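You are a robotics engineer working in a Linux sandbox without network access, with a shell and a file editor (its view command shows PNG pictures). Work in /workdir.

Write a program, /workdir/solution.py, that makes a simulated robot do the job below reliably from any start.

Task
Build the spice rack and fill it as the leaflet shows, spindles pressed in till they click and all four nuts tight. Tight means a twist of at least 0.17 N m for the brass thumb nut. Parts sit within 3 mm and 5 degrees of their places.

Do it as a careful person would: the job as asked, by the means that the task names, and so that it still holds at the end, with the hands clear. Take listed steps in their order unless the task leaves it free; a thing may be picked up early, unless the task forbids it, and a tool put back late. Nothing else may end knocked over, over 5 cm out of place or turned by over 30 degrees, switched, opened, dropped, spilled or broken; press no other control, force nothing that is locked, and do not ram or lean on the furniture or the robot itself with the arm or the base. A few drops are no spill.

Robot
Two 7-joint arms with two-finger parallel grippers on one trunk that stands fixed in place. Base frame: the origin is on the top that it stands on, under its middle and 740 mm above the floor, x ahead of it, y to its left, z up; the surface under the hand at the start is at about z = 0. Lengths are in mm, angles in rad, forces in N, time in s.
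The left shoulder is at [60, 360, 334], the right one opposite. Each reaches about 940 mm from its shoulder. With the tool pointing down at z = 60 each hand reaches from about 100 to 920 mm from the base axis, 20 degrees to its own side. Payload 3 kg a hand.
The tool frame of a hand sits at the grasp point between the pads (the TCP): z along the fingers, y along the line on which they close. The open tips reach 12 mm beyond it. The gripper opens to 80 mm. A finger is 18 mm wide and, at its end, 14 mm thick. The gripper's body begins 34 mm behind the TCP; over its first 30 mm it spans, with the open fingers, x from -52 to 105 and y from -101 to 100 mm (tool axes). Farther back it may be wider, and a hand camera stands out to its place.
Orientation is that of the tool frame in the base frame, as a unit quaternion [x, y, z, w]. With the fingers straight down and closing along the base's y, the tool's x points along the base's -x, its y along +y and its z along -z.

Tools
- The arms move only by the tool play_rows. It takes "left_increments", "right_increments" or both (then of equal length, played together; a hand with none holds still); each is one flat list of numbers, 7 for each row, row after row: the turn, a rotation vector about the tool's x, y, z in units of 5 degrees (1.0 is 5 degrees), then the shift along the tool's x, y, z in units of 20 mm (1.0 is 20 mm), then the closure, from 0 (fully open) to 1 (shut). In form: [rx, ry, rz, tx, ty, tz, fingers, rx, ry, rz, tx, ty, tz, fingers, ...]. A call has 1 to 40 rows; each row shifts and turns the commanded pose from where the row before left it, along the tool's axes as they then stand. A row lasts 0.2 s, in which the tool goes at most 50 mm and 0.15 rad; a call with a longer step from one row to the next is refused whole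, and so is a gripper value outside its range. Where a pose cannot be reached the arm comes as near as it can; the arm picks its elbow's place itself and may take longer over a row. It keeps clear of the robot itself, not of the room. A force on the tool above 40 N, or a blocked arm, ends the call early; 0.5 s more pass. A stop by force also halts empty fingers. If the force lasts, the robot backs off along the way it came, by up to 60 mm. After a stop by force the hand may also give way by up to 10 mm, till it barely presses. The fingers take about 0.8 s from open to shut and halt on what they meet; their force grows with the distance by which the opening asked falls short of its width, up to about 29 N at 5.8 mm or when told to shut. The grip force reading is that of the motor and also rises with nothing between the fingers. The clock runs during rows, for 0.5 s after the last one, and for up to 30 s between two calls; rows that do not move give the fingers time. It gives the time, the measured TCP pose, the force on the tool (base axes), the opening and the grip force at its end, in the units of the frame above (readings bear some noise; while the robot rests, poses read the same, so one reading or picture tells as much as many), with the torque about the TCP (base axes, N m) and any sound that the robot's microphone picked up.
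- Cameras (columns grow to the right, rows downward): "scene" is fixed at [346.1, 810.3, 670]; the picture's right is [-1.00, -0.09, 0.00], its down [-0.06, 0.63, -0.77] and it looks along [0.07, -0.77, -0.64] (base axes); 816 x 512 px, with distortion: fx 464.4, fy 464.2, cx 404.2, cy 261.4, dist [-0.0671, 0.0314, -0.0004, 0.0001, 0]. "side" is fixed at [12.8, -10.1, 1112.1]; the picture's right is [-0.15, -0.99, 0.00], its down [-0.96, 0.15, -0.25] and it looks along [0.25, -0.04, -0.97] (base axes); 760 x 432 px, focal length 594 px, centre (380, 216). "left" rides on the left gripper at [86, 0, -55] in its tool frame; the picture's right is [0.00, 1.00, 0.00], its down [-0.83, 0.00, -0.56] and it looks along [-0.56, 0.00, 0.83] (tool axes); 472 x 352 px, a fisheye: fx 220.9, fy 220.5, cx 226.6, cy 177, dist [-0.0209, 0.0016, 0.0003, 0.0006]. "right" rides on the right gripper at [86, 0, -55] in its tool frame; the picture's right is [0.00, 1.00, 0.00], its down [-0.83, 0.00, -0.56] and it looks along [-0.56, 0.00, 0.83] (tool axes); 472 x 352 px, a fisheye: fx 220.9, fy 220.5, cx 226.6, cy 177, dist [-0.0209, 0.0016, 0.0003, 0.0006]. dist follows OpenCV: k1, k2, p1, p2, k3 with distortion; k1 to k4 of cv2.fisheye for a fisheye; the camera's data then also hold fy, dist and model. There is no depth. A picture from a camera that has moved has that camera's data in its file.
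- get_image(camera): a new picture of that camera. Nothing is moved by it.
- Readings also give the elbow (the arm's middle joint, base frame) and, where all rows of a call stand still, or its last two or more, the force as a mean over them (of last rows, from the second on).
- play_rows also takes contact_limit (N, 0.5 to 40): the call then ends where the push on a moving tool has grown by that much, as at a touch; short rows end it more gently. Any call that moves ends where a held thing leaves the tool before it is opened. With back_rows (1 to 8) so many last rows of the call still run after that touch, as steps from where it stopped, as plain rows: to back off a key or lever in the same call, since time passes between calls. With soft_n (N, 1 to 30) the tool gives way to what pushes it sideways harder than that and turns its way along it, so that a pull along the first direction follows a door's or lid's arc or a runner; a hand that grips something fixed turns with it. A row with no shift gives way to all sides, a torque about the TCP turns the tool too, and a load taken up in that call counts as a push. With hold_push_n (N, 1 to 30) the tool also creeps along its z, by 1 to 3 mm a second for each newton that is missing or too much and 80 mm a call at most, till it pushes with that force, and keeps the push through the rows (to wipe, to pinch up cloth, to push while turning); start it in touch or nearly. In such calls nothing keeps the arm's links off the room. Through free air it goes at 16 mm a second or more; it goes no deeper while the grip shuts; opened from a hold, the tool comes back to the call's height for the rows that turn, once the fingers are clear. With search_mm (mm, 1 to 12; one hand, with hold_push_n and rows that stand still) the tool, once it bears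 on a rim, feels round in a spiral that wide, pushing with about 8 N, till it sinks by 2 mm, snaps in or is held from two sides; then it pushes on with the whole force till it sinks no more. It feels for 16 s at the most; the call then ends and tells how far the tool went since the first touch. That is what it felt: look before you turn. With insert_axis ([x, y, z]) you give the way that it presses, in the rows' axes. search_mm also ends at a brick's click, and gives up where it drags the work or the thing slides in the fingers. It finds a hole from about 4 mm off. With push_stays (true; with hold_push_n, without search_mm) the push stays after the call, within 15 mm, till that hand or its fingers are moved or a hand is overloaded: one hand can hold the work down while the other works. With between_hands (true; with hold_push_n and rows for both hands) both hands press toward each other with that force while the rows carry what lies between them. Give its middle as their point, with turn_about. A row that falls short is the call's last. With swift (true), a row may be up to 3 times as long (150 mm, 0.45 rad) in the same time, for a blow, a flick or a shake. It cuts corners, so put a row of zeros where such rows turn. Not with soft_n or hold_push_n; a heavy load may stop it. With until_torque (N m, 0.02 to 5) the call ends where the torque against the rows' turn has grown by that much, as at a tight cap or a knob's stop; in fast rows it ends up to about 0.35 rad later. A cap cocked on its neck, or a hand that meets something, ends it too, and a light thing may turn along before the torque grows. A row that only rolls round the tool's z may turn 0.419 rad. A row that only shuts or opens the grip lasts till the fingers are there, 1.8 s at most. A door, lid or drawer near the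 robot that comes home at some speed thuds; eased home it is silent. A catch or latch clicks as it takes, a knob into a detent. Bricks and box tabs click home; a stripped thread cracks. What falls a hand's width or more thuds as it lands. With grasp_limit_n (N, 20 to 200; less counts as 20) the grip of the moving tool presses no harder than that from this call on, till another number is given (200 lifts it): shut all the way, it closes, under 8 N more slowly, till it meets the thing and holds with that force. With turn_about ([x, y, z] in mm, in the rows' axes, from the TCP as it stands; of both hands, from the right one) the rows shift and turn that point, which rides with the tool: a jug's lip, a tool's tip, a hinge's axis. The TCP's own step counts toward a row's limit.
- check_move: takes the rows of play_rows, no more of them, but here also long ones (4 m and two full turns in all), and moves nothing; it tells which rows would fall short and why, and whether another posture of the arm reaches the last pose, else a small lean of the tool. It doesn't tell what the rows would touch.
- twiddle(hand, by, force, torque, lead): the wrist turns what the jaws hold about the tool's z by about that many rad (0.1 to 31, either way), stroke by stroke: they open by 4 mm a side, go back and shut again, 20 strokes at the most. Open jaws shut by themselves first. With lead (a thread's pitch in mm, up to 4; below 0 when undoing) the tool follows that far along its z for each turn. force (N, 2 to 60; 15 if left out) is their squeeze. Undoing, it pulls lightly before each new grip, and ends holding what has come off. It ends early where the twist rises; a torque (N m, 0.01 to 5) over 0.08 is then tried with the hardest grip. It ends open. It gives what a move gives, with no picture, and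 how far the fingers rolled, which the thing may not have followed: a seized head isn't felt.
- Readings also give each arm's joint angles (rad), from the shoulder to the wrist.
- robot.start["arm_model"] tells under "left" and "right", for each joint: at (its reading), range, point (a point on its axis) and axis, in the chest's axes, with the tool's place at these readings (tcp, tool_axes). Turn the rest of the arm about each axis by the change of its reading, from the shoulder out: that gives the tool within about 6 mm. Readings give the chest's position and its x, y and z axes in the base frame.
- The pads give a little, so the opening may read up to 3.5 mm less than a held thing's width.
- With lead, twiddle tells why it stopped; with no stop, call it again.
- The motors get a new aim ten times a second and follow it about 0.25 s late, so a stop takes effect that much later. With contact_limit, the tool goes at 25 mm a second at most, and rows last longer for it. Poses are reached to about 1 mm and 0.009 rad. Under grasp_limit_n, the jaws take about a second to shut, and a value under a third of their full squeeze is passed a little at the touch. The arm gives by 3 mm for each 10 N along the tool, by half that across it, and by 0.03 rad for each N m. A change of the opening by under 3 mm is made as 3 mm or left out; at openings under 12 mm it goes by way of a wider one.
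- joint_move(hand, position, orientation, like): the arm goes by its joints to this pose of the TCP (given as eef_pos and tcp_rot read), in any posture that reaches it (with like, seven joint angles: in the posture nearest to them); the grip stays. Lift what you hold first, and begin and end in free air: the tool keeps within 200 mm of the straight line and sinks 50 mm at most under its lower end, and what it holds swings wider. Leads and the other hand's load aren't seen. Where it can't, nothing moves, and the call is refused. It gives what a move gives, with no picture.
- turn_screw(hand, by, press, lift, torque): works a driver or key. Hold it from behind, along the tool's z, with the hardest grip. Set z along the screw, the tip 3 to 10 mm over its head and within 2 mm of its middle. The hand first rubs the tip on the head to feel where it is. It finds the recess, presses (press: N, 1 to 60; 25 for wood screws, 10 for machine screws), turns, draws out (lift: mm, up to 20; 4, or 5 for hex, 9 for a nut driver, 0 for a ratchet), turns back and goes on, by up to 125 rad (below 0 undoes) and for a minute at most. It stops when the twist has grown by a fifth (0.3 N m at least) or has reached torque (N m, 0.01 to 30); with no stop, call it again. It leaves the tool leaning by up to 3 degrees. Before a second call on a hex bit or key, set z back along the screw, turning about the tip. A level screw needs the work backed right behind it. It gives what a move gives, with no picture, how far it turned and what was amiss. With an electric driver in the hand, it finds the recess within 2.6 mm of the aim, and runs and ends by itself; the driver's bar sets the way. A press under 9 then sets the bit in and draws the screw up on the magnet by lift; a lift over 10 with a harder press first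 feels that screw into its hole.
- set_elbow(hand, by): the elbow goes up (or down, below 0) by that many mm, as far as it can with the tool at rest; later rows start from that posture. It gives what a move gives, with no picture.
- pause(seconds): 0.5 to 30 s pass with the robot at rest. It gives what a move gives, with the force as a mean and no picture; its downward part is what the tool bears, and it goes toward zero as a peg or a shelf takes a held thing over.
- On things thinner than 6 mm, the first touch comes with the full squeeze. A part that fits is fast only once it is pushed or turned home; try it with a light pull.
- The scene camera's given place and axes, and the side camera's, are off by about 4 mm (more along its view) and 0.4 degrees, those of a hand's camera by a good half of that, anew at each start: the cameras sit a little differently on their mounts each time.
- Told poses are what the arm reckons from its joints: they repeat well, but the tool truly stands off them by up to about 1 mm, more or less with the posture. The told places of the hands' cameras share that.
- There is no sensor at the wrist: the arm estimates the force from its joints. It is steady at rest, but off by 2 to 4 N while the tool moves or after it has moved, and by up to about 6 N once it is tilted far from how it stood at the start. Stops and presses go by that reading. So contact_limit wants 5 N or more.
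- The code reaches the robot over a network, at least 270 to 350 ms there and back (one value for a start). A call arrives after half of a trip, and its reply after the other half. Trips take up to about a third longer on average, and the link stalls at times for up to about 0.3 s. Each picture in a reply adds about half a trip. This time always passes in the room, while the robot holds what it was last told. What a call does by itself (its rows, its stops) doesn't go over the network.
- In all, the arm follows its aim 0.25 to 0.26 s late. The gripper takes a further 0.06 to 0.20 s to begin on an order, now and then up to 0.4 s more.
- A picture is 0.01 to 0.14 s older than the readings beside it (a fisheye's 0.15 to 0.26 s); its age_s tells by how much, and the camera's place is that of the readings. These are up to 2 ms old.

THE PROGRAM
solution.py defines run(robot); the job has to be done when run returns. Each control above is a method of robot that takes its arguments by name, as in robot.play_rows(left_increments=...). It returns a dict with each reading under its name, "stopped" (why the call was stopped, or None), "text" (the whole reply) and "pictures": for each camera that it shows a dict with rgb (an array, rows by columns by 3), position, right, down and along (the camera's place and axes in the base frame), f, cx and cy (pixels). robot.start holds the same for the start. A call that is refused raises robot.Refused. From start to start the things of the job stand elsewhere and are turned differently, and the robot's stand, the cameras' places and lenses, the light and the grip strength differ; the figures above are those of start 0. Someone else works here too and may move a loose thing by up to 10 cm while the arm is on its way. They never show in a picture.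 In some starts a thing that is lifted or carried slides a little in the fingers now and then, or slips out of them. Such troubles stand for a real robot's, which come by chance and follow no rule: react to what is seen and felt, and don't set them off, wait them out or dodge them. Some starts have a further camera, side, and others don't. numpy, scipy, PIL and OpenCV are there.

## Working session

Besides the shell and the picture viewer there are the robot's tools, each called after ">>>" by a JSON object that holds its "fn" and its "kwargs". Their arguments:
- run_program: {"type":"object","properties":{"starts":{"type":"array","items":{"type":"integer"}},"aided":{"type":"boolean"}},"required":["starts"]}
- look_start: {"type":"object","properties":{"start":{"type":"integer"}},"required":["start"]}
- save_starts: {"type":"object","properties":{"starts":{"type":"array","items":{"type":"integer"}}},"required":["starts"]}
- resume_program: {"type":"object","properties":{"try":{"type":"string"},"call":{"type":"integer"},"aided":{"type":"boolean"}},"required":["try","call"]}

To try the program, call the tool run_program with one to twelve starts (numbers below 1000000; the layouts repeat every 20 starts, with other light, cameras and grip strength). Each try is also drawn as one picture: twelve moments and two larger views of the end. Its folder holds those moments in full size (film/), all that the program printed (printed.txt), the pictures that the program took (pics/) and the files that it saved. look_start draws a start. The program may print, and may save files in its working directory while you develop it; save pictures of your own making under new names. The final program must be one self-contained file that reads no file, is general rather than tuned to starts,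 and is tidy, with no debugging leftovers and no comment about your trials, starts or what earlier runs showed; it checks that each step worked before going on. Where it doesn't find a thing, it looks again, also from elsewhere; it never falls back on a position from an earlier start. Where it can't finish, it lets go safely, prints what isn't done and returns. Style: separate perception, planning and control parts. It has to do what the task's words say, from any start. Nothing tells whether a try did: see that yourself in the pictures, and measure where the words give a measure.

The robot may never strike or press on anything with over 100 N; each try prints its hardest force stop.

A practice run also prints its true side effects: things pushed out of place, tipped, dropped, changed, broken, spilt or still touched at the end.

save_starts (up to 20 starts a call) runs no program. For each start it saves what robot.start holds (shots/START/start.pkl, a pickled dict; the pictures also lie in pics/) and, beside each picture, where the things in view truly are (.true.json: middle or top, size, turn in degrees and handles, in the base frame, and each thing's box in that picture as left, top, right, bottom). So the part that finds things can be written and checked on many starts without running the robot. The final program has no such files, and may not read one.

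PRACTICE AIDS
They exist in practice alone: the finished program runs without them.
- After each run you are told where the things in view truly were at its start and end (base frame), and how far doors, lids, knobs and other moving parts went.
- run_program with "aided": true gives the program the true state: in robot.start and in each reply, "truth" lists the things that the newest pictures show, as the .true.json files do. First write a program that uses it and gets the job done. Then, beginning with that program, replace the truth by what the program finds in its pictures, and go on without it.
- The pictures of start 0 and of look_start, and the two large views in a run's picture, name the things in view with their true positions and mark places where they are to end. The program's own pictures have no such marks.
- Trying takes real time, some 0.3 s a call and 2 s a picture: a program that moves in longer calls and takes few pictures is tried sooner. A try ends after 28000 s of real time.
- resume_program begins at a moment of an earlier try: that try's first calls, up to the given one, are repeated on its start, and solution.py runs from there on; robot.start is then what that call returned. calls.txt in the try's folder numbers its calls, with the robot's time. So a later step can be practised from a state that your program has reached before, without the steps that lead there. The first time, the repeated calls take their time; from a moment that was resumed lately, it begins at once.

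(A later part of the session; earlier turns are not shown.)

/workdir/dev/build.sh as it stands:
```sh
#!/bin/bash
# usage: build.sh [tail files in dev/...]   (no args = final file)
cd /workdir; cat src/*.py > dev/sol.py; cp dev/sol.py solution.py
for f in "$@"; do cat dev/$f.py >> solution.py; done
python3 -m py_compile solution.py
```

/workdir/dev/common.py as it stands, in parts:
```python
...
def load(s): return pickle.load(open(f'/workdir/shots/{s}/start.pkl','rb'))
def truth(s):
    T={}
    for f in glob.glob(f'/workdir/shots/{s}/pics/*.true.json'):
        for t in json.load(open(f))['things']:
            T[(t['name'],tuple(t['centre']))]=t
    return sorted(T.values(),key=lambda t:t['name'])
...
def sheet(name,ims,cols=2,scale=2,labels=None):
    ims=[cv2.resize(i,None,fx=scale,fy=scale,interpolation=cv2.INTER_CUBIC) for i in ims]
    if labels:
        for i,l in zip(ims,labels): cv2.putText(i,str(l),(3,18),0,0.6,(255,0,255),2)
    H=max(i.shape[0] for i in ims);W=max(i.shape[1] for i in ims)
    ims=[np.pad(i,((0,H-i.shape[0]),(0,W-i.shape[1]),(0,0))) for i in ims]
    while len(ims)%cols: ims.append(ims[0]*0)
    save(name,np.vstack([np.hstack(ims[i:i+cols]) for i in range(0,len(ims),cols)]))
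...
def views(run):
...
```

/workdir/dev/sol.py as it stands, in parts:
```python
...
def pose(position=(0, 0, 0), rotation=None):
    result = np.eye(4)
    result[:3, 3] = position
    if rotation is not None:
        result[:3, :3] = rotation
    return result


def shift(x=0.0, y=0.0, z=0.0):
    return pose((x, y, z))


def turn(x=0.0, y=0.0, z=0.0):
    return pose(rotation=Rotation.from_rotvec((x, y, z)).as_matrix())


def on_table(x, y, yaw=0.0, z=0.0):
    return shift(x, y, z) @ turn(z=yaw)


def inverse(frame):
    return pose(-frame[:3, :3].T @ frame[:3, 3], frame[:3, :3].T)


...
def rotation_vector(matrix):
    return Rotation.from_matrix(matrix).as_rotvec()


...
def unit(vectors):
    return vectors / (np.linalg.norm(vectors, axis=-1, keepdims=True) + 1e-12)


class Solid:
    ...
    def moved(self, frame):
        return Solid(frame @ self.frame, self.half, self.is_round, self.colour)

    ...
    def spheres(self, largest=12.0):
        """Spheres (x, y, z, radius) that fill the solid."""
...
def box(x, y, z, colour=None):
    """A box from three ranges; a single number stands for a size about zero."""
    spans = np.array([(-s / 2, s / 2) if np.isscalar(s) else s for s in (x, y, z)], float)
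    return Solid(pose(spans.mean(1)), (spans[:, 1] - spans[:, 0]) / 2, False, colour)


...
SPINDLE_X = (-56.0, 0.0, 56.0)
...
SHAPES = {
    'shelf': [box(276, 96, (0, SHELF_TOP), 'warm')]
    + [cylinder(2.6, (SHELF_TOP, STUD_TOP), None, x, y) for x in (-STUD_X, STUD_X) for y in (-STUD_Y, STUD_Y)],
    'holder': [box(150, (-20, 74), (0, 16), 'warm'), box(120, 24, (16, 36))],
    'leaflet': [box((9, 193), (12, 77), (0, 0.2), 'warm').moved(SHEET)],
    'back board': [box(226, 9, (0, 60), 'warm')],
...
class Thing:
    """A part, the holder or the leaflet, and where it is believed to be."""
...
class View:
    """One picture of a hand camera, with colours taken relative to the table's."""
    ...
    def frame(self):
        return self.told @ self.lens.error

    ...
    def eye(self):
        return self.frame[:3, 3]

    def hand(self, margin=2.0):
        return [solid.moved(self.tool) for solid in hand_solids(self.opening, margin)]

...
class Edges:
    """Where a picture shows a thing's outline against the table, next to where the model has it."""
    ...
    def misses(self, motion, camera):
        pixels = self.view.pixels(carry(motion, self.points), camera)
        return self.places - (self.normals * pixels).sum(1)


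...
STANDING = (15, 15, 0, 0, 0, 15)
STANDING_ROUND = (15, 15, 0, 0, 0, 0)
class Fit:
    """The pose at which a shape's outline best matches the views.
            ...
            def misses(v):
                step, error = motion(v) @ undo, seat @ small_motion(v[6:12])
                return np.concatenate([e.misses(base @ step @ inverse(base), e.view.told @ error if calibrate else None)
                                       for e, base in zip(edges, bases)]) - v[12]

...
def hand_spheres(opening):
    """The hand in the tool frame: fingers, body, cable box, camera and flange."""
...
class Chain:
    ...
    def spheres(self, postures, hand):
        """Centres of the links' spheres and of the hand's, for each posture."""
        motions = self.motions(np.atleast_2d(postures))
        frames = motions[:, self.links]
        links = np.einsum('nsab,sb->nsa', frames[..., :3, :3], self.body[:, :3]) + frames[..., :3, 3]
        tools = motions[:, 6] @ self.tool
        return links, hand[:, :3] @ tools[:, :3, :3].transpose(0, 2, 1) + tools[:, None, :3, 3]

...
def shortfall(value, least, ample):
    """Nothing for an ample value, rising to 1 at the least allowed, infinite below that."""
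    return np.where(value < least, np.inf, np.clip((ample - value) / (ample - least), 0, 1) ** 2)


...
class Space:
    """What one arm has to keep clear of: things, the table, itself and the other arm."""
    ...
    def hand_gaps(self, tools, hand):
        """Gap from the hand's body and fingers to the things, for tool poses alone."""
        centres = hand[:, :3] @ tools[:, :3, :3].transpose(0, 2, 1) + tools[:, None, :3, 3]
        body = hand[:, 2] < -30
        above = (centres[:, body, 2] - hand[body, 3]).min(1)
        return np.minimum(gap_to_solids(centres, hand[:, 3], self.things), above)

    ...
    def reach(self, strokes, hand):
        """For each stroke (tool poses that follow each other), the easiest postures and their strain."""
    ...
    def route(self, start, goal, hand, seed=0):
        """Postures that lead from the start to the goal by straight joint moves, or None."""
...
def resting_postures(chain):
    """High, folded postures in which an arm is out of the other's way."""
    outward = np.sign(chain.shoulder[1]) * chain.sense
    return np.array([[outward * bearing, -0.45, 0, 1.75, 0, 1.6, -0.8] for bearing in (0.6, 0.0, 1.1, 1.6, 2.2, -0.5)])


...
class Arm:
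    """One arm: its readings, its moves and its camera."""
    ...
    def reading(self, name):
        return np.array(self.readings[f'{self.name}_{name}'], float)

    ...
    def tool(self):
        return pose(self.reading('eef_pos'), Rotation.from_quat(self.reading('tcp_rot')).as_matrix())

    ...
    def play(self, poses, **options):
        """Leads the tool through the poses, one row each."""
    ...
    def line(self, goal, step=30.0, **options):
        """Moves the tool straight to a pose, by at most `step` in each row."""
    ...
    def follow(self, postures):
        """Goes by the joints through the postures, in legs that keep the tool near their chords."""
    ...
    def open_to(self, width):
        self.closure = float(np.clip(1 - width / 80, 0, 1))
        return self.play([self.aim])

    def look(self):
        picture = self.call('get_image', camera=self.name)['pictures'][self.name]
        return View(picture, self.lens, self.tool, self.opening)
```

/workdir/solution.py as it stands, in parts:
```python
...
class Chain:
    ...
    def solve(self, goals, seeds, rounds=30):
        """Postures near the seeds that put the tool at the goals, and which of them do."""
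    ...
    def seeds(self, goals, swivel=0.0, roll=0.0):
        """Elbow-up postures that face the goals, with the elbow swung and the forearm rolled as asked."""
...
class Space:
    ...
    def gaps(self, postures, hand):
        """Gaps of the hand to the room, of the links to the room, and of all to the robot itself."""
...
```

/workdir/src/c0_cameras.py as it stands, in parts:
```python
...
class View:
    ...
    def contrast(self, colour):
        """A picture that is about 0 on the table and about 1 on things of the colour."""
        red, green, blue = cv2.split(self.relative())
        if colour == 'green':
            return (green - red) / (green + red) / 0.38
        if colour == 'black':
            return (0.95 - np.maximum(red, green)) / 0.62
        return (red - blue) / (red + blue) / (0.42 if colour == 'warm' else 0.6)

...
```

View /workdir/dev/o.png

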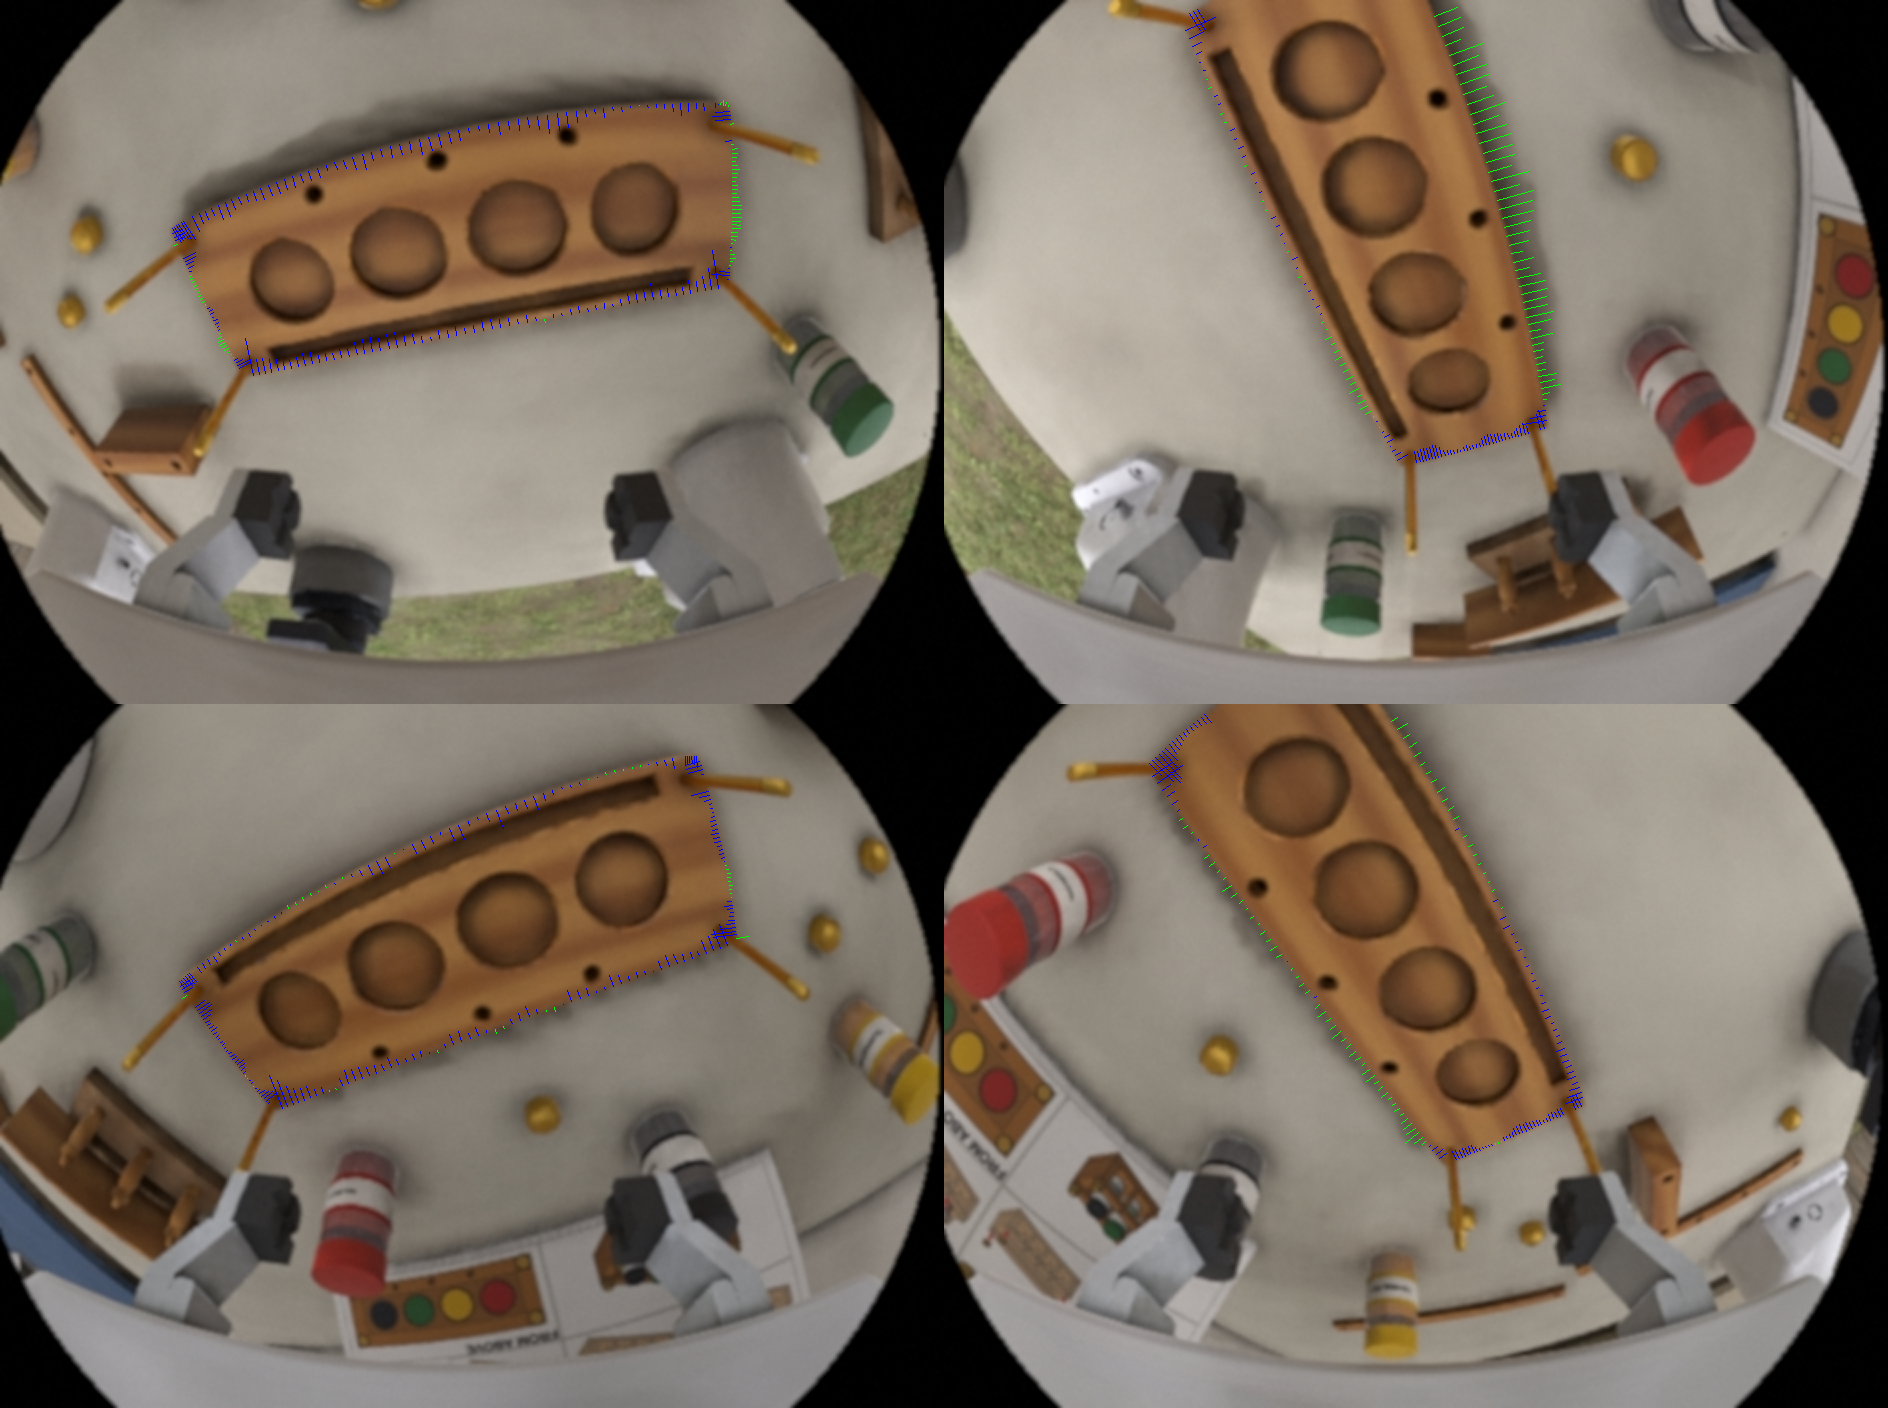

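```bash
cd /workdir/dev; cat > cal4.py <<'EOF'
from common import *
import sol,time
from sol import *
runs=['005','006_start4','006_start5','006_start6','006_start7','006_start8','006_start12']
D=[]
for run in runs:
    V,A,st=views(run); t=[t for t in st['truth'] if 'shelf' in t['name']][0]
    D.append((run,V,A,on_table(*t['centre'][:2],np.radians(t['yaw']))))
def mk(gamma,pw):
    def contrast(self,colour):
        rel=(self.rgb/self.table_colour).astype(np.float32)**gamma
        r,g,b=cv2.split(cv2.GaussianBlur(rel,(0,0),0.6)+0.01)
        c=(r-b)/(r+b)**pw
        n=(r-b)/(r+b)
        return c/np.median(c[n>0.3*gamma**.8])
    return contrast
for gamma,pw in ((1,1),(1,0.5),(1,0),(2.2,0),(2.2,0.5)):
  sol.View.contrast=mk(gamma,pw)
  for top,W in ((14,96),):
    shape=[box(276,W,(0,top),'warm')]+SHAPES['shelf'][1:]
    res=[];vals=[];sg=[]
    for run,V,A,F in D:
        for h in A:
            vs=[v for v in V if v.name==h and v.eye[2]<300]
            if len(vs)<3: continue
            A[h].lens.error=np.eye(4)
            f=Fit(shape,F,vs,[],STANDING,(10,6,3,2,2),calibrate=True)
            m=[]
            for v in vs:
                e=Edges(v,[s.moved(f.frame) for s in shape],v.hand(),2,{})
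                m.append((e.misses(np.eye(4),None)-f.values[12])[e.found])
                sg.append(Fit(shape,f.frame,[v],[],STANDING,(2,2)).values[[0,1,5]])
            m=np.concatenate(m); res.append(np.sqrt(np.mean(np.minimum(m**2,1.5)))); vals.append(f.values[6:])
    print(gamma,pw,top,W,'rms %.3f'%np.mean(res),np.round(np.mean(vals,0),2),np.round(np.std(vals,0),2),np.round(np.std(sg,0),2))
EOF
python3 cal4.py
```

```text
1 1 14 96 rms 0.391 [ 0.72 -3.37  0.71 -0.75  0.07  0.03 -0.22] [1.3  1.27 2.95 0.23 0.24 0.19 0.09] [0.24 0.66 0.12]
1 0.5 14 96 rms 0.304 [ 0.67 -3.2   0.79 -0.67  0.09  0.04 -0.18] [1.33 1.25 3.   0.2  0.25 0.19 0.06] [0.19 0.47 0.11]
1 0 14 96 rms 0.266 [ 0.63 -2.91  1.   -0.53  0.1   0.05 -0.17] [1.27 1.23 3.07 0.19 0.23 0.17 0.06] [0.18 0.32 0.1 ]
2.2 0 14 96 rms 0.305 [ 0.56 -2.22  1.69 -0.15  0.14  0.07 -0.26] [1.14 1.28 3.02 0.16 0.23 0.17 0.08] [0.2  0.25 0.11]
2.2 0.5 14 96 rms 0.282 [ 0.62 -2.8   0.99 -0.51  0.11  0.05 -0.06] [1.24 1.22 3.09 0.2  0.23 0.17 0.07] [0.2 0.3 0.1]
```

```bash
cd /workdir; python3 - <<'EOF'
import re
p='src/c0_cameras.py'; s=open(p).read()
s=s.replace("return (red - blue) / (red + blue) / (0.42 if colour == 'warm' else 0.6)","return (red - blue) / (0.45 if colour == 'warm' else 0.7)")
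open(p,'w').write(s)
EOF
cat > dev/devlog.py <<'EOF'


class _Log:
    def __init__(s, robot):
        import time, pickle, glob
        s._r = robot; s.start = robot.start; s.Refused = robot.Refused; s.items = []; s.t0 = time.time(); s.n = 0; s.old = []
        replay = globals().get('REPLAY')
        if replay:
            s.start, items = pickle.load(open(glob.glob(f'/workdir/runs/{replay[0]}*/log.pkl')[0], 'rb')); s.old = items[:replay[1]]
        s.quiet = bool(s.old)
    def __getattr__(s, name):
        def f(**k):
            s.n += 1
            if s.n <= len(s.old):
                n0, k0, r = s.old[s.n - 1]
                if n0 != name: raise RuntimeError(f'replay mismatch at {s.n}: {name} vs {n0}')
                s.items.append((n0, k0, r)); s.quiet = s.n < len(s.old)
                if isinstance(r, str): raise s._r.Refused(r)
                return r
            try: r = getattr(s._r, name)(**k)
            except s._r.Refused as e:
                s.items.append((name, k, str(e))); print(f'REFUSED', name, e); raise
            s.items.append((name, k, r))
            extra = [l for l in r['text'].split('\n') if not l.startswith(('time', 'left_', 'right_', 'chest', 'left joints', 'right joints', 'taken', 'truth'))]
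            if r.get('stopped') and r['stopped'] not in ' '.join(extra): extra.append('stopped: ' + r['stopped'])
            if extra: print(f' {name}:', ' | '.join(extra)[:400])
            return r
        return f
    def dump(s):
        import pickle, time
        items = [(n, k, r if isinstance(r, str) or n == 'get_image' else {a: b for a, b in r.items() if a != 'pictures'}) for n, k, r in s.items]
        pickle.dump((s.start, items), open('log.pkl', 'wb')); print('calls %d real time %.0f, cpu %.0f' % (s.n, time.time() - s.t0, time.process_time()))


_run = run
_print = print
def run(robot):
    global print
    log = _Log(robot)
    def print(*a, **k):
        if not log.quiet: _print(f'[{log.n}]', *a, **k)
    try: _run(log)
    except Exception:
        import traceback; _print(traceback.format_exc()[-1200:])
    finally: log.dump()
EOF
cd dev; python3 - <<'EOF'
from common import *
for t in truth(5): print(t['name'],t['centre'],t['yaw'])
EOF
```

```text
back board [365.0, -500.0, 46.0] 16.0
bored rail [169.0, 200.0, 5.0] 2.0
brass thumb nut [326.0, 96.0, 9.0] 74.0
brass thumb nut [368.0, 42.0, 9.0] 121.0
brass thumb nut [64.0, 112.0, 9.0] 78.0
end board [219.0, 65.0, 25.0] -4.0
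end board [211.0, -658.0, 25.0] 65.0
gallery spindle [304.0, -467.0, 40.0] -74.0
gallery spindle [352.0, -454.0, 40.0] -74.0
gallery spindle [400.0, -440.0, 40.0] -74.0
grooved rail [463.0, 222.0, 5.0] -10.0
oregano jar [196.0, -395.0, 46.0] -108.0
paprika jar [435.0, -293.0, 46.0] 48.0
pepper jar [483.0, -92.0, 46.0] 116.0
rack shelf board [304.0, -175.0, 45.0] 91.0
turmeric jar [454.0, 82.0, 46.0] -27.0
```

>>> {"fn": "look_start", "kwargs": {"start": 5}}

```text
time: 0.0
left_eef_pos: [484.3, 22.8, 364.3]
left_tcp_rot: [0.0, 1.0, 0.0, 0.001]
left_ft_force: [0.0, 0.0, 0.0]
left_ft_torque: [0.0, 0.0, 0.0]
left_opening: 80.0
left_grip_force: 0.1
left_joint angles: [0.513, -0.04, 0.155, 2.033, 0.007, 1.148, 0.665]
left_elbow: [113.0, 314.8, 653.0]
right_eef_pos: [468.1, -398.0, 276.0]
right_tcp_rot: [-0.001, 1.0, 0.0, 0.0]
right_ft_force: [0.0, 0.0, 0.0]
right_ft_torque: [0.0, 0.0, 0.0]
right_opening: 80.0
right_grip_force: 0.0
right_joint angles: [-0.12, -0.344, 0.028, 2.592, 0.012, 0.894, -0.103]
right_elbow: [32.0, -354.0, 658.9]
chest position: [0.2, -0.1, 333.8]
chest axes: [[1.0, 0.0004, 0.0], [-0.0004, 1.0, 0.0], [0.0, 0.0, 1.0]]
pictures: runs/007_start5/pics/000_scene.png, runs/007_start5/pics/000_right.png, runs/007_start5/pics/000_left.png, runs/007_start5/pics/000_side.png
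```

```bash
cd /workdir/dev; cat > t_mech.py <<'EOF'


import sys; sys.path.insert(0,'/workdir/dev')
import common
NAMES={'rack shelf board':'shelf','gallery spindle':'spindle','brass thumb nut':'nut','paprika jar':'red jar','turmeric jar':'yellow jar','oregano jar':'green jar','pepper jar':'black jar'}
def true_things(s):
    out=[]
    for t in common.truth(s):
        k=NAMES.get(t['name'],t['name'])
        out.append(Thing(k,on_table(*t['centre'][:2],np.radians(t['yaw']+(90 if k=='end board' else 0)),t['foot_top_z'][0])))
    return out
DOWN=turn(y=np.pi)
def up(T,z): return shift(z=z)@T
class M:
    def __init__(m,robot,s):
        m.rd=dict(robot.start); m.A={h:Arm(robot,h,m.rd) for h in('left','right')}
        m.things=true_things(s); m.shelf=m.of('shelf')[0]
        m.things.append(Thing('holder',m.of('back board')[0].frame@shift(z=-16)))
        m.extra=[box((540,800),2000,(0,280))]
    def of(m,k): return [t for t in m.things if t.kind==k]
    def oth(m,a): return m.A['left' if a.name=='right' else 'right']
    def solids(m,*skip): return [s for t in m.things if t not in skip for s in t.solids()]
    def space(m,a,*skip,other=True): return Space(a.chain,m.oth(a).chain,m.solids(*skip)+m.extra,m.oth(a).posture if other else None)
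    def hand(m,a,held=None):
        H=hand_spheres(a.opening)
        if held is not None: H=np.concatenate([H]+[s.moved(held[1]).spheres() for s in held[0].shape])
        return H
    def goq(m,a,q,held=None):
        r=m.space(a,*([held[0]] if held else [])).route(a.posture,q,m.hand(a,held)); a.follow(r)
    def go(m,a,T,held=None):
        Q,c=m.space(a).reach([[T]],hand_spheres(a.opening)); assert np.isfinite(c[0])
        m.goq(a,Q[0,0],held)
    def park(m,a):
        q=resting_postures(a.chain)[0]
        if np.abs(a.posture-q).max()>.1: m.goq(a,q)
    def calibrate(m,a):
        m.park(m.oth(a)); x,y=m.shelf.frame[:2,3]; hd=np.arctan2(y-a.chain.shoulder[1],x-60); vs=[]
        for d in (-2.2,-0.75,0.75,2.2):
            m.go(a,on_table(x,y,hd+d,150)@DOWN@shift(x=-20)); vs.append(a.look())
        f=Fit(m.shelf.shape,m.shelf.frame,vs,m.solids(m.shelf),STANDING,(10,6,3,2,2),calibrate=True)
        m.shelf.frame=f.frame; print('cal',np.round(f.values,2))
    def choose(m,t,grasps,targets,opening,arms=('left','right')):
        best=None; H=hand_spheres(opening)
        C=[(g,p) for g in grasps for p in targets]
        for h in arms:
            a=m.A[h]; sp=m.space(a,t,other=False)
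            P=np.array([t.frame@g for g,p in C]); L=np.array([p@g for g,p in C])
            gap=np.minimum(sp.hand_gaps(P,H),sp.hand_gaps(L,H)+3)
            Q1,c1=sp.reach([[up(T,80),T] for T in P],H); Q2,c2=sp.reach([[up(T,80),T] for T in L],H)
            c=c1+c2+shortfall(gap,2,10); i=c.argmin()
            if best is None or c[i]<best[0]: best=(c[i],a,C[i][0],C[i][1],Q1[i,0],Q2[i,0],gap[i])
        print(t.kind,best[1].name,'cost %.2f gap %.1f'%(best[0],best[6])); return best[1:6]
    def say(m,a,tag,ref=None):
        T=a.tool if ref is None else inverse(ref)@a.tool
        print(tag,np.round(T[:3,3],1),'rot',np.round(rotation_vector((inverse(a.aim)@a.tool)[:3,:3])*100,1),'open',a.opening,'F',a.reading('ft_force'),'M',a.reading('ft_torque'))
    def pick(m,t,grasps,targets,opening,free=STANDING,lift=80,arms=('left','right'),hover=60):
        a,g,p,q1,q2=m.choose(t,grasps,targets,opening,arms)
        m.park(m.oth(a)); m.goq(a,q1); a.open_to(opening); v=a.look()
        f=Fit(t.shape,t.frame,[v],m.solids(t),free); print('fit',np.round(f.values[:6],1),'%.2f'%f.share)
        t.frame=f.frame; T=t.frame@g
        a.line(up(T,25)); a.line(T,10,contact_limit=12); a.look(); a.open_to(0); m.say(a,'grip',t.frame)
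        a.look(); a.line(up(a.aim,20),5); a.line(up(a.aim,lift-20),20); m.say(a,'lift',t.frame); a.look()
        m.goq(a,q2,(t,inverse(g))); a.look()
        return a,g,p
    def leave(m,a,t,p,opening,lift=80):
        a.open_to(opening); a.look(); a.aim=a.aim; a.line(up(a.aim,lift),20); a.look(); t.frame=p
def both(T): return [T,turn(z=np.pi)@T]
def ring(T,n=12): return [turn(z=2*np.pi*i/n)@T for i in range(n)]
def lower(m,a,T,above,limit=8,deeper=3):
    S=m.shelf.frame
    a.line(up(T,above)); a.look(); m.say(a,'above',S)
    a.line(up(T,-deeper),5,contact_limit=limit); m.say(a,'down',S); a.look()
def run(robot):
    m=M(robot,5); A=m.A
    for a in A.values(): a.line(shift(z=420-a.tool[2,3])@a.tool,45)
    m.calibrate(A['left']); m.calibrate(A['right']); S=m.shelf.frame
    t=m.of('back board')[0]
    a,g,p=m.pick(t,both(shift(x=30,z=50)@DOWN),[S@shift(0,38,9)@turn(z=k) for k in (0,np.pi)],30)
    lower(m,a,p@g,12,deeper=6); m.leave(a,t,p,30)
    for t,x in zip(m.of('spindle'),SPINDLE_X):
        a,g,p=m.pick(t,ring(shift(z=54)@DOWN,8),[S@shift(x,-38,5)@turn(z=k*np.pi/2) for k in range(4)],30,STANDING_ROUND)
        lower(m,a,p@g,16)
        a.play([a.aim]*8,hold_push_n=20); m.say(a,'push',S); a.look()
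        m.leave(a,t,p,30)
        if STAGE==1: return
EOF
echo "STAGE=1" > cfg.py; ./build.sh t_mech cfg devlog
```

```text
(no output)
```

>>> {"fn": "run_program", "kwargs": {"starts": [5]}}

```text
start 5: the program ran to its end; ended at 87 s after 52 calls; force stops 0; side effects: none; picture: runs/008_start5/film.png
truly, at the start (base frame, mm): rack shelf board middle [304.0, -175.0, 45.0], turned 91.0 degrees; end board middle [219.0, 65.0, 25.0], turned -4.0 degrees; end board middle [211.0, -658.0, 25.0], turned 65.0 degrees; bored rail middle [169.0, 200.0, 5.0], turned 2.0 degrees; grooved rail middle [463.0, 222.0, 5.0], turned -10.0 degrees; back board middle [365.0, -500.0, 46.0], turned 16.0 degrees; paprika jar middle [435.0, -293.0, 46.0], turned 48.0 degrees; turmeric jar middle [454.0, 82.0, 46.0], turned -27.0 degrees; oregano jar middle [196.0, -395.0, 46.0], turned -108.0 degrees; pepper jar middle [483.0, -92.0, 46.0], turned 116.0 degrees; gallery spindle middle [304.0, -467.0, 40.0], turned -74.0 degrees; gallery spindle middle [352.0, -454.0, 40.0], turned -74.0 degrees; gallery spindle middle [400.0, -440.0, 40.0], turned -74.0 degrees; brass thumb nut middle [326.0, 96.0, 9.0], turned 74.0 degrees; brass thumb nut middle [368.0, 42.0, 9.0], turned 121.0 degrees; brass thumb nut middle [64.0, 112.0, 9.0], turned 78.0 degrees
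truly, at the end (base frame, mm): rack shelf board middle [304.0, -175.0, 45.0], turned 91.0 degrees; end board middle [219.0, 65.0, 25.0], turned -4.0 degrees; end board middle [211.0, -658.0, 25.0], turned 65.0 degrees; bored rail middle [169.0, 200.0, 5.0], turned 2.0 degrees; grooved rail middle [463.0, 222.0, 5.0], turned -10.0 degrees; back board middle [266.0, -170.0, 45.0], turned 92.0 degrees; paprika jar middle [435.0, -293.0, 46.0], turned 48.0 degrees; turmeric jar middle [454.0, 82.0, 46.0], turned -27.0 degrees; oregano jar middle [196.0, -395.0, 46.0], turned -108.0 degrees; pepper jar middle [483.0, -92.0, 46.0], turned 116.0 degrees; gallery spindle middle [304.0, -467.0, 40.0], turned -74.0 degrees; gallery spindle middle [352.0, -454.0, 40.0], turned -74.0 degrees; gallery spindle middle [400.0, -440.0, 40.0], turned -74.0 degrees; brass thumb nut middle [326.0, 96.0, 9.0], turned 74.0 degrees; brass thumb nut middle [368.0, 42.0, 9.0], turned 121.0 degrees; brass thumb nut middle [64.0, 112.0, 9.0], turned 78.0 degrees
[11] cal [-0.19 -0.86  0.    0.    0.    0.43  0.64 -3.1   2.23 -0.08 -0.2  -0.14
 -0.07]
[25] cal [ 0.73  0.93  0.    0.    0.    0.48  0.27 -2.43  0.94 -0.56  0.4   0.28
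 -0.26]
[25] back board right cost 1.84 gap 17.1
[29] fit [-5.9 -1.5  0.   0.   0.  -0.3] 1.00
[33] grip [29.8  0.3 50.1] rot [-0.2 -0.   0.1] open 8.6 F [ 0.1 -0.6  2.2] M [ 0.29 -0.12 -0.16]
[36] lift [ 3.010e+01 -1.000e-01  1.304e+02] rot [ 0.  -0.2  0.1] open 8.6 F [-1.3 -1.2 -1.4] M [ 0.14 -0.35 -0.04]
[43] above [30.1 38.2 71. ] rot [-0.1  0.1 -0.3] open 8.6 F [-0.4 -0.4  0.5] M [ 0.16 -0.12 -0.02]
[44]  play_rows: stopped in row 3 (right hand): the force on the tool changed by as much as was asked; the commanded pose now lies on the row's line, as far along as the tool got
[44] down [29.9 37.5 67.6] rot [0. 0. 0.] open 8.6 F [-0.3 -0.4 -1.4] M [ 0.14 -0.1  -0.3 ]
[49] spindle left cost inf gap 7.4
Traceback (most recent call last):
  File "solution.py", line 981, in run
    try: _run(log)
         ~~~~^^^^^
  File "solution.py", line 934, in run
    a,g,p=m.pick(t,ring(shift(z=54)@DOWN,8),[S@shift(x,-38,5)@turn(z=k*np.pi/2) for k in range(4)],30,STANDING_ROUND)
          ~~~~~~^^^^^^^^^^^^^^^^^^^^^^^^^^^^^^^^^^^^^^^^^^^^^^^^^^^^^^^^^^^^^^^^^^^^^^^^^^^^^^^^^^^^^^^^^^^^^^^^^^^^^
  File "solution.py", line 911, in pick
    m.park(m.oth(a)); m.goq(a,q1); a.open_to(opening); v=a.look()
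                      ~~~~~^^^^^^
  File "solution.py", line 882, in goq
    r=m.space(a,*([held[0]] if held else [])).route(a.posture,q,m.hand(a,held)); a.follow(r)
                                                                                 ~~~~~~~~^^^
  File "solution.py", line 830, in follow
    for goal in postures:
                ^^^^^^^^
TypeError: 'NoneType' object is not iterable

[52] calls 52 real time 45, cpu 4
```

```bash
cd /workdir/dev; cat > show.py <<'EOF'
import sys
from common import *
run=sys.argv[1]; a=int(sys.argv[2]); b=int(sys.argv[3]); cols=int(sys.argv[4]) if len(sys.argv)>4 else 3; sc=float(sys.argv[5]) if len(sys.argv)>5 else 1.3
items=log(run)[1]
L=[(i+1,list(r['pictures'].values())[0]['rgb']) for i,(n,k,r) in enumerate(items) if n=='get_image' and a<=i+1<=b]
sheet('o.png',[x for _,x in L],cols,sc,[i for i,_ in L])
EOF
python3 show.py 008 26 52
```

```text
(no output)
```

View /workdir/dev/o.png

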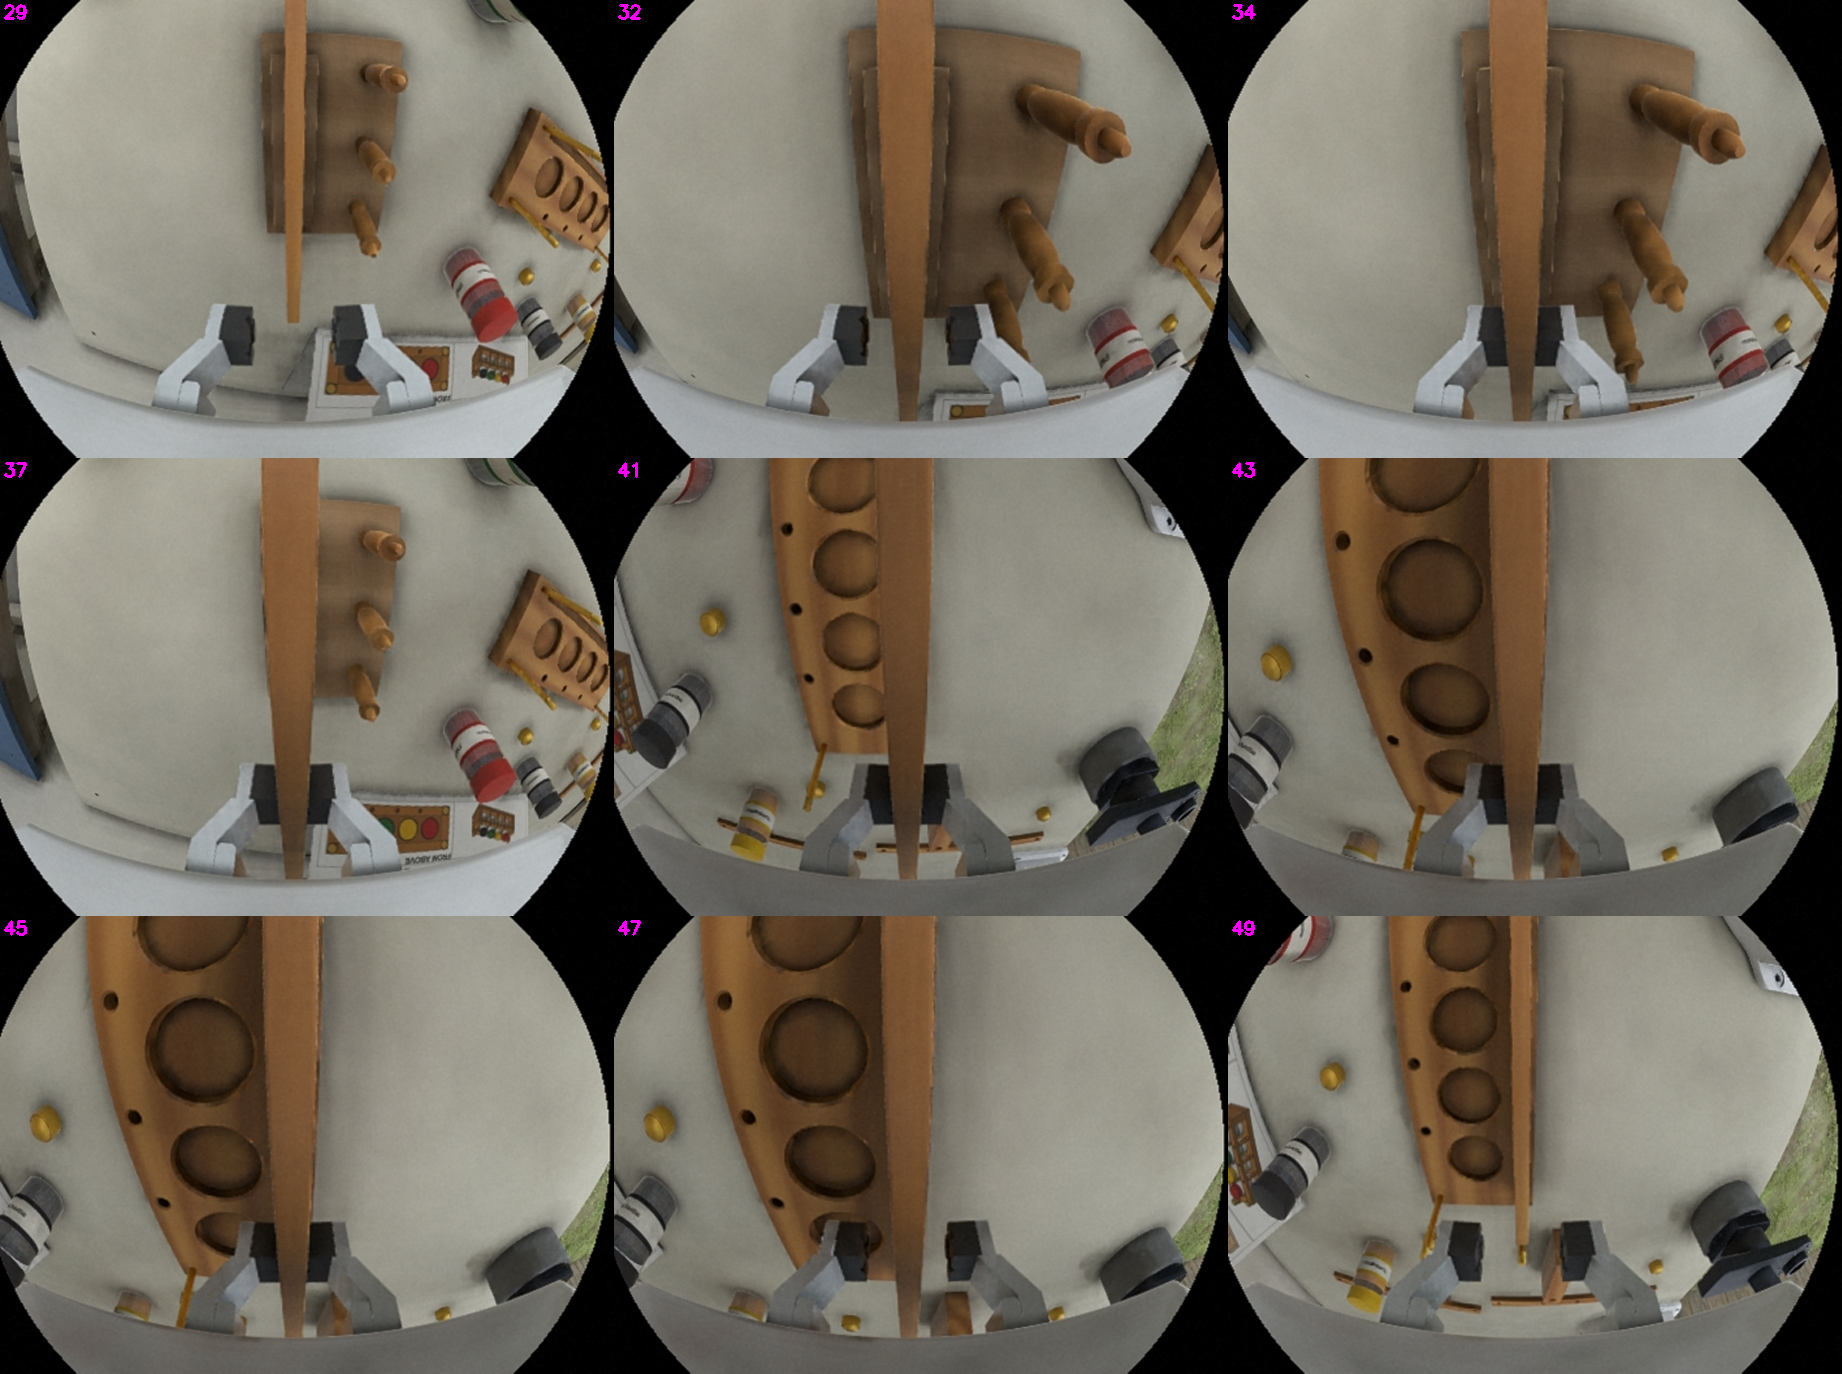

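```bash
cd /workdir/dev; cat > dbg.py <<'EOF'
from common import *
import importlib.util,sys
spec=importlib.util.spec_from_file_location('S','/workdir/solution.py'); S=importlib.util.module_from_spec(spec); spec.loader.exec_module(S)
globals().update({k:v for k,v in vars(S).items() if k not in('run','print')})
st,items=log('008')
class R: start=st
m=M(R,5); a=m.A['right']; t=m.of('spindle')[0]; Sf=m.shelf.frame
m.of('back board')[0].frame=Sf@shift(0,38,9)
H=hand_spheres(30); sp=m.space(a,t,other=False)
G=ring(shift(z=54)@DOWN,8)
P=np.array([t.frame@g for g in G]); L=np.array([Sf@shift(-56,-38,5)@g for g in G])
print(sp.hand_gaps(P,H),sp.hand_gaps(L,H))
print(sp.reach([[up(T,80),T] for T in P],H)[1],sp.reach([[up(T,80),T] for T in L],H)[1])
Q,ok=a.chain.solve(P,a.chain.seeds(P)); print(ok,np.round(Q,2),np.round(sp.gaps(Q,H)))
EOF
python3 dbg.py
```

```text
[ 7.39063884  9.51283969 16.92239927  9.79493257  7.39063884 19.93463678
 16.92239927  9.79493257] [10.96604314  3.41499656  6.6640376   0.5        22.24191893  8.16391006
  6.6640376   0.5       ]
[inf inf inf inf inf inf inf inf] [1.29250413 1.29193091 1.48432344        inf 1.29342843 1.29117356
 1.29246944 1.29394038]
[False False False False False False False False] [[-0.41 -0.01 -0.    3.    0.    0.04  0.88]
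 [-0.41 -0.01 -0.    3.    0.    0.04  0.09]
 [-0.41 -0.01  0.    3.    0.    0.04 -0.69]
 [-0.41 -0.01 -0.    3.    0.    0.04 -1.48]
 [-0.41 -0.01 -0.    3.    0.    0.04 -2.26]
 [-0.41 -0.01 -0.    3.    0.    0.04 -3.05]
 [ 0.27 -0.02 -0.76  3.   -0.21  0.05 -3.61]
 [-0.41 -0.01 -0.    3.    0.    0.04  1.66]] [[ 34.  19.  11.  17.  34.  19.  13.  17.]
 [ 72.  72.  72.  72.  72.  72.  72.  72.]
 [105. 105. 105. 105. 105. 105.  71. 105.]]
```

```bash
cd /workdir/dev; python3 - <<'EOF'
s=open('t_mech.py').read()
s=s[:s.index('def run(robot):')]
s=s.replace("    def pick(m,t,grasps,targets,opening,free=STANDING,lift=80,arms=('left','right'),hover=60):","""    def show(m,a,t,g,yaw=0.0,zs=(0,),dist=130):
        b=m.oth(a); s=1 if b.name=='left' else -1; held=(t,inverse(g))
        for z in zs:
            P=on_table(400,0,yaw,300); m.go(a,P@g,held)
            eye=P[:3,3]+[0,s*dist,z]; al=unit(P[:3,3]+[0,0,t.shape[0].half[2]]-eye); dn=unit(np.array([0,0,1.])-al*al[2])*-1
            best=None
            for roll in (0,np.pi/2,-np.pi/2,np.pi):
                T=pose(eye,np.column_stack([np.cross(dn,al),dn,al]))@turn(z=roll)@inverse(b.lens.seat)
                Q,c=m.space(b).reach([[T]],hand_spheres(80))
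                if best is None or c[0]<best[0]: best=(c[0],Q[0,0],T)
            if not np.isfinite(best[0]): print('no side view'); continue
            r=m.space(b).route(b.posture,best[1],hand_spheres(80))
            if r is None: print('no route'); continue
            b.follow(r); b.look()
        m.park(b)
    def pick(m,t,grasps,targets,opening,free=STANDING,lift=80,arms=('left','right'),show=None):""")
s=s.replace("""        m.park(m.oth(a)); m.goq(a,q1); a.open_to(opening); v=a.look()
        f=Fit(t.shape,t.frame,[v],m.solids(t),free);""","""        m.park(m.oth(a)); vs=[]
        for k in (1,-1):
            Q,c=m.space(a).reach([[up(t.frame@shift(z=g[2,3])@turn(z=k*np.pi/2)@DOWN@shift(x=-30),100)]],hand_spheres(80))
            if np.isfinite(c[0]): m.goq(a,Q[0,0]); vs.append(a.look()); break
        m.goq(a,q1); a.open_to(opening); vs.append(a.look())
        f=Fit(t.shape,t.frame,vs,m.solids(t),free);""")
s=s.replace("        m.goq(a,q2,(t,inverse(g))); a.look()","        if show: m.show(a,t,g,*show)\n        m.goq(a,q2,(t,inverse(g))); a.look()")
s+='''
def run(robot):
    m=M(robot,5); A=m.A
    for a in A.values(): a.line(shift(z=420-a.tool[2,3])@a.tool,45)
    m.calibrate(A['left']); m.calibrate(A['right']); S=m.shelf.frame
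    t=m.of('back board')[0]
    a,g,p=m.pick(t,both(shift(x=0,z=50)@DOWN),[S@shift(0,38,11)@turn(z=k) for k in (0,np.pi)],30,show=(0,(10,),160))
    lower(m,a,p@g,12,deeper=6); m.leave(a,t,p,30)
    for i,(t,x) in enumerate(zip(m.of('spindle')[::-1],SPINDLE_X)):
        G=[g@turn(y=k) for k in (0,.15,-.15) for g in ring(shift(z=54)@DOWN,8)]
        a,g,p=m.pick(t,G,[S@shift(x,-38,6)@turn(z=k*np.pi/2) for k in range(4)],30,STANDING_ROUND,show=(0,(20,),110) if i==0 else None)
        lower(m,a,p@g,16)
        a.play([a.aim]*8,hold_push_n=20); m.say(a,'push',S); a.look()
        m.leave(a,t,p,30)
        if STAGE==1: return
'''
open('t_mech.py','w').write(s)
EOF
./build.sh t_mech cfg devlog
```

```text
(no output)
```

>>> {"fn": "run_program", "kwargs": {"starts": [5]}}

```text
start 5: the program ran to its end; ended at 57 s after 28 calls; force stops 0; side effects: none; picture: runs/009_start5/film.png
truly, at the start (base frame, mm): rack shelf board middle [304.0, -175.0, 45.0], turned 91.0 degrees; end board middle [219.0, 65.0, 25.0], turned -4.0 degrees; end board middle [211.0, -658.0, 25.0], turned 65.0 degrees; bored rail middle [169.0, 200.0, 5.0], turned 2.0 degrees; grooved rail middle [463.0, 222.0, 5.0], turned -10.0 degrees; back board middle [365.0, -500.0, 46.0], turned 16.0 degrees; paprika jar middle [435.0, -293.0, 46.0], turned 48.0 degrees; turmeric jar middle [454.0, 82.0, 46.0], turned -27.0 degrees; oregano jar middle [196.0, -395.0, 46.0], turned -108.0 degrees; pepper jar middle [483.0, -92.0, 46.0], turned 116.0 degrees; gallery spindle middle [304.0, -467.0, 40.0], turned -74.0 degrees; gallery spindle middle [352.0, -454.0, 40.0], turned -74.0 degrees; gallery spindle middle [400.0, -440.0, 40.0], turned -74.0 degrees; brass thumb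 nut middle [326.0, 96.0, 9.0], turned 74.0 degrees; brass thumb nut middle [368.0, 42.0, 9.0], turned 121.0 degrees; brass thumb nut middle [64.0, 112.0, 9.0], turned 78.0 degrees
truly, at the end (base frame, mm): rack shelf board middle [304.0, -175.0, 45.0], turned 91.0 degrees; end board middle [219.0, 65.0, 25.0], turned -4.0 degrees; end board middle [211.0, -658.0, 25.0], turned 65.0 degrees; bored rail middle [169.0, 200.0, 5.0], turned 2.0 degrees; grooved rail middle [463.0, 222.0, 5.0], turned -10.0 degrees; back board middle [365.0, -500.0, 46.0], turned 16.0 degrees; paprika jar middle [435.0, -293.0, 46.0], turned 48.0 degrees; turmeric jar middle [454.0, 82.0, 46.0], turned -27.0 degrees; oregano jar middle [196.0, -395.0, 46.0], turned -108.0 degrees; pepper jar middle [483.0, -92.0, 46.0], turned 116.0 degrees; gallery spindle middle [304.0, -467.0, 40.0], turned -74.0 degrees; gallery spindle middle [352.0, -454.0, 40.0], turned -74.0 degrees; gallery spindle middle [400.0, -440.0, 40.0], turned -74.0 degrees; brass thumb nut middle [326.0, 96.0, 9.0], turned 74.0 degrees; brass thumb nut middle [368.0, 42.0, 9.0], turned 121.0 degrees; brass thumb nut middle [64.0, 112.0, 9.0], turned 78.0 degrees
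[11] cal [-0.21 -0.87  0.    0.    0.    0.51  0.56 -3.57  2.23 -0.24 -0.21 -0.16
 -0.12]
[25] cal [ 0.71  0.95  0.    0.    0.    0.43  0.84 -2.36  0.67 -0.53  0.22  0.13
 -0.22]
[25] back board left cost inf gap 10.3
Traceback (most recent call last):
  File "solution.py", line 1003, in run
    try: _run(log)
         ~~~~^^^^^
  File "solution.py", line 952, in run
    a,g,p=m.pick(t,both(shift(x=0,z=50)@DOWN),[S@shift(0,38,11)@turn(z=k) for k in (0,np.pi)],30,show=(0,(10,),160))
          ~~~~~~^^^^^^^^^^^^^^^^^^^^^^^^^^^^^^^^^^^^^^^^^^^^^^^^^^^^^^^^^^^^^^^^^^^^^^^^^^^^^^^^^^^^^^^^^^^^^^^^^^^^
  File "solution.py", line 930, in pick
    m.goq(a,q1); a.open_to(opening); vs.append(a.look())
    ~~~~~^^^^^^
  File "solution.py", line 882, in goq
    r=m.space(a,*([held[0]] if held else [])).route(a.posture,q,m.hand(a,held)); a.follow(r)
                                                                                 ~~~~~~~~^^^
  File "solution.py", line 830, in follow
    for goal in postures:
                ^^^^^^^^
TypeError: 'NoneType' object is not iterable

[28] calls 28 real time 27, cpu 3
```

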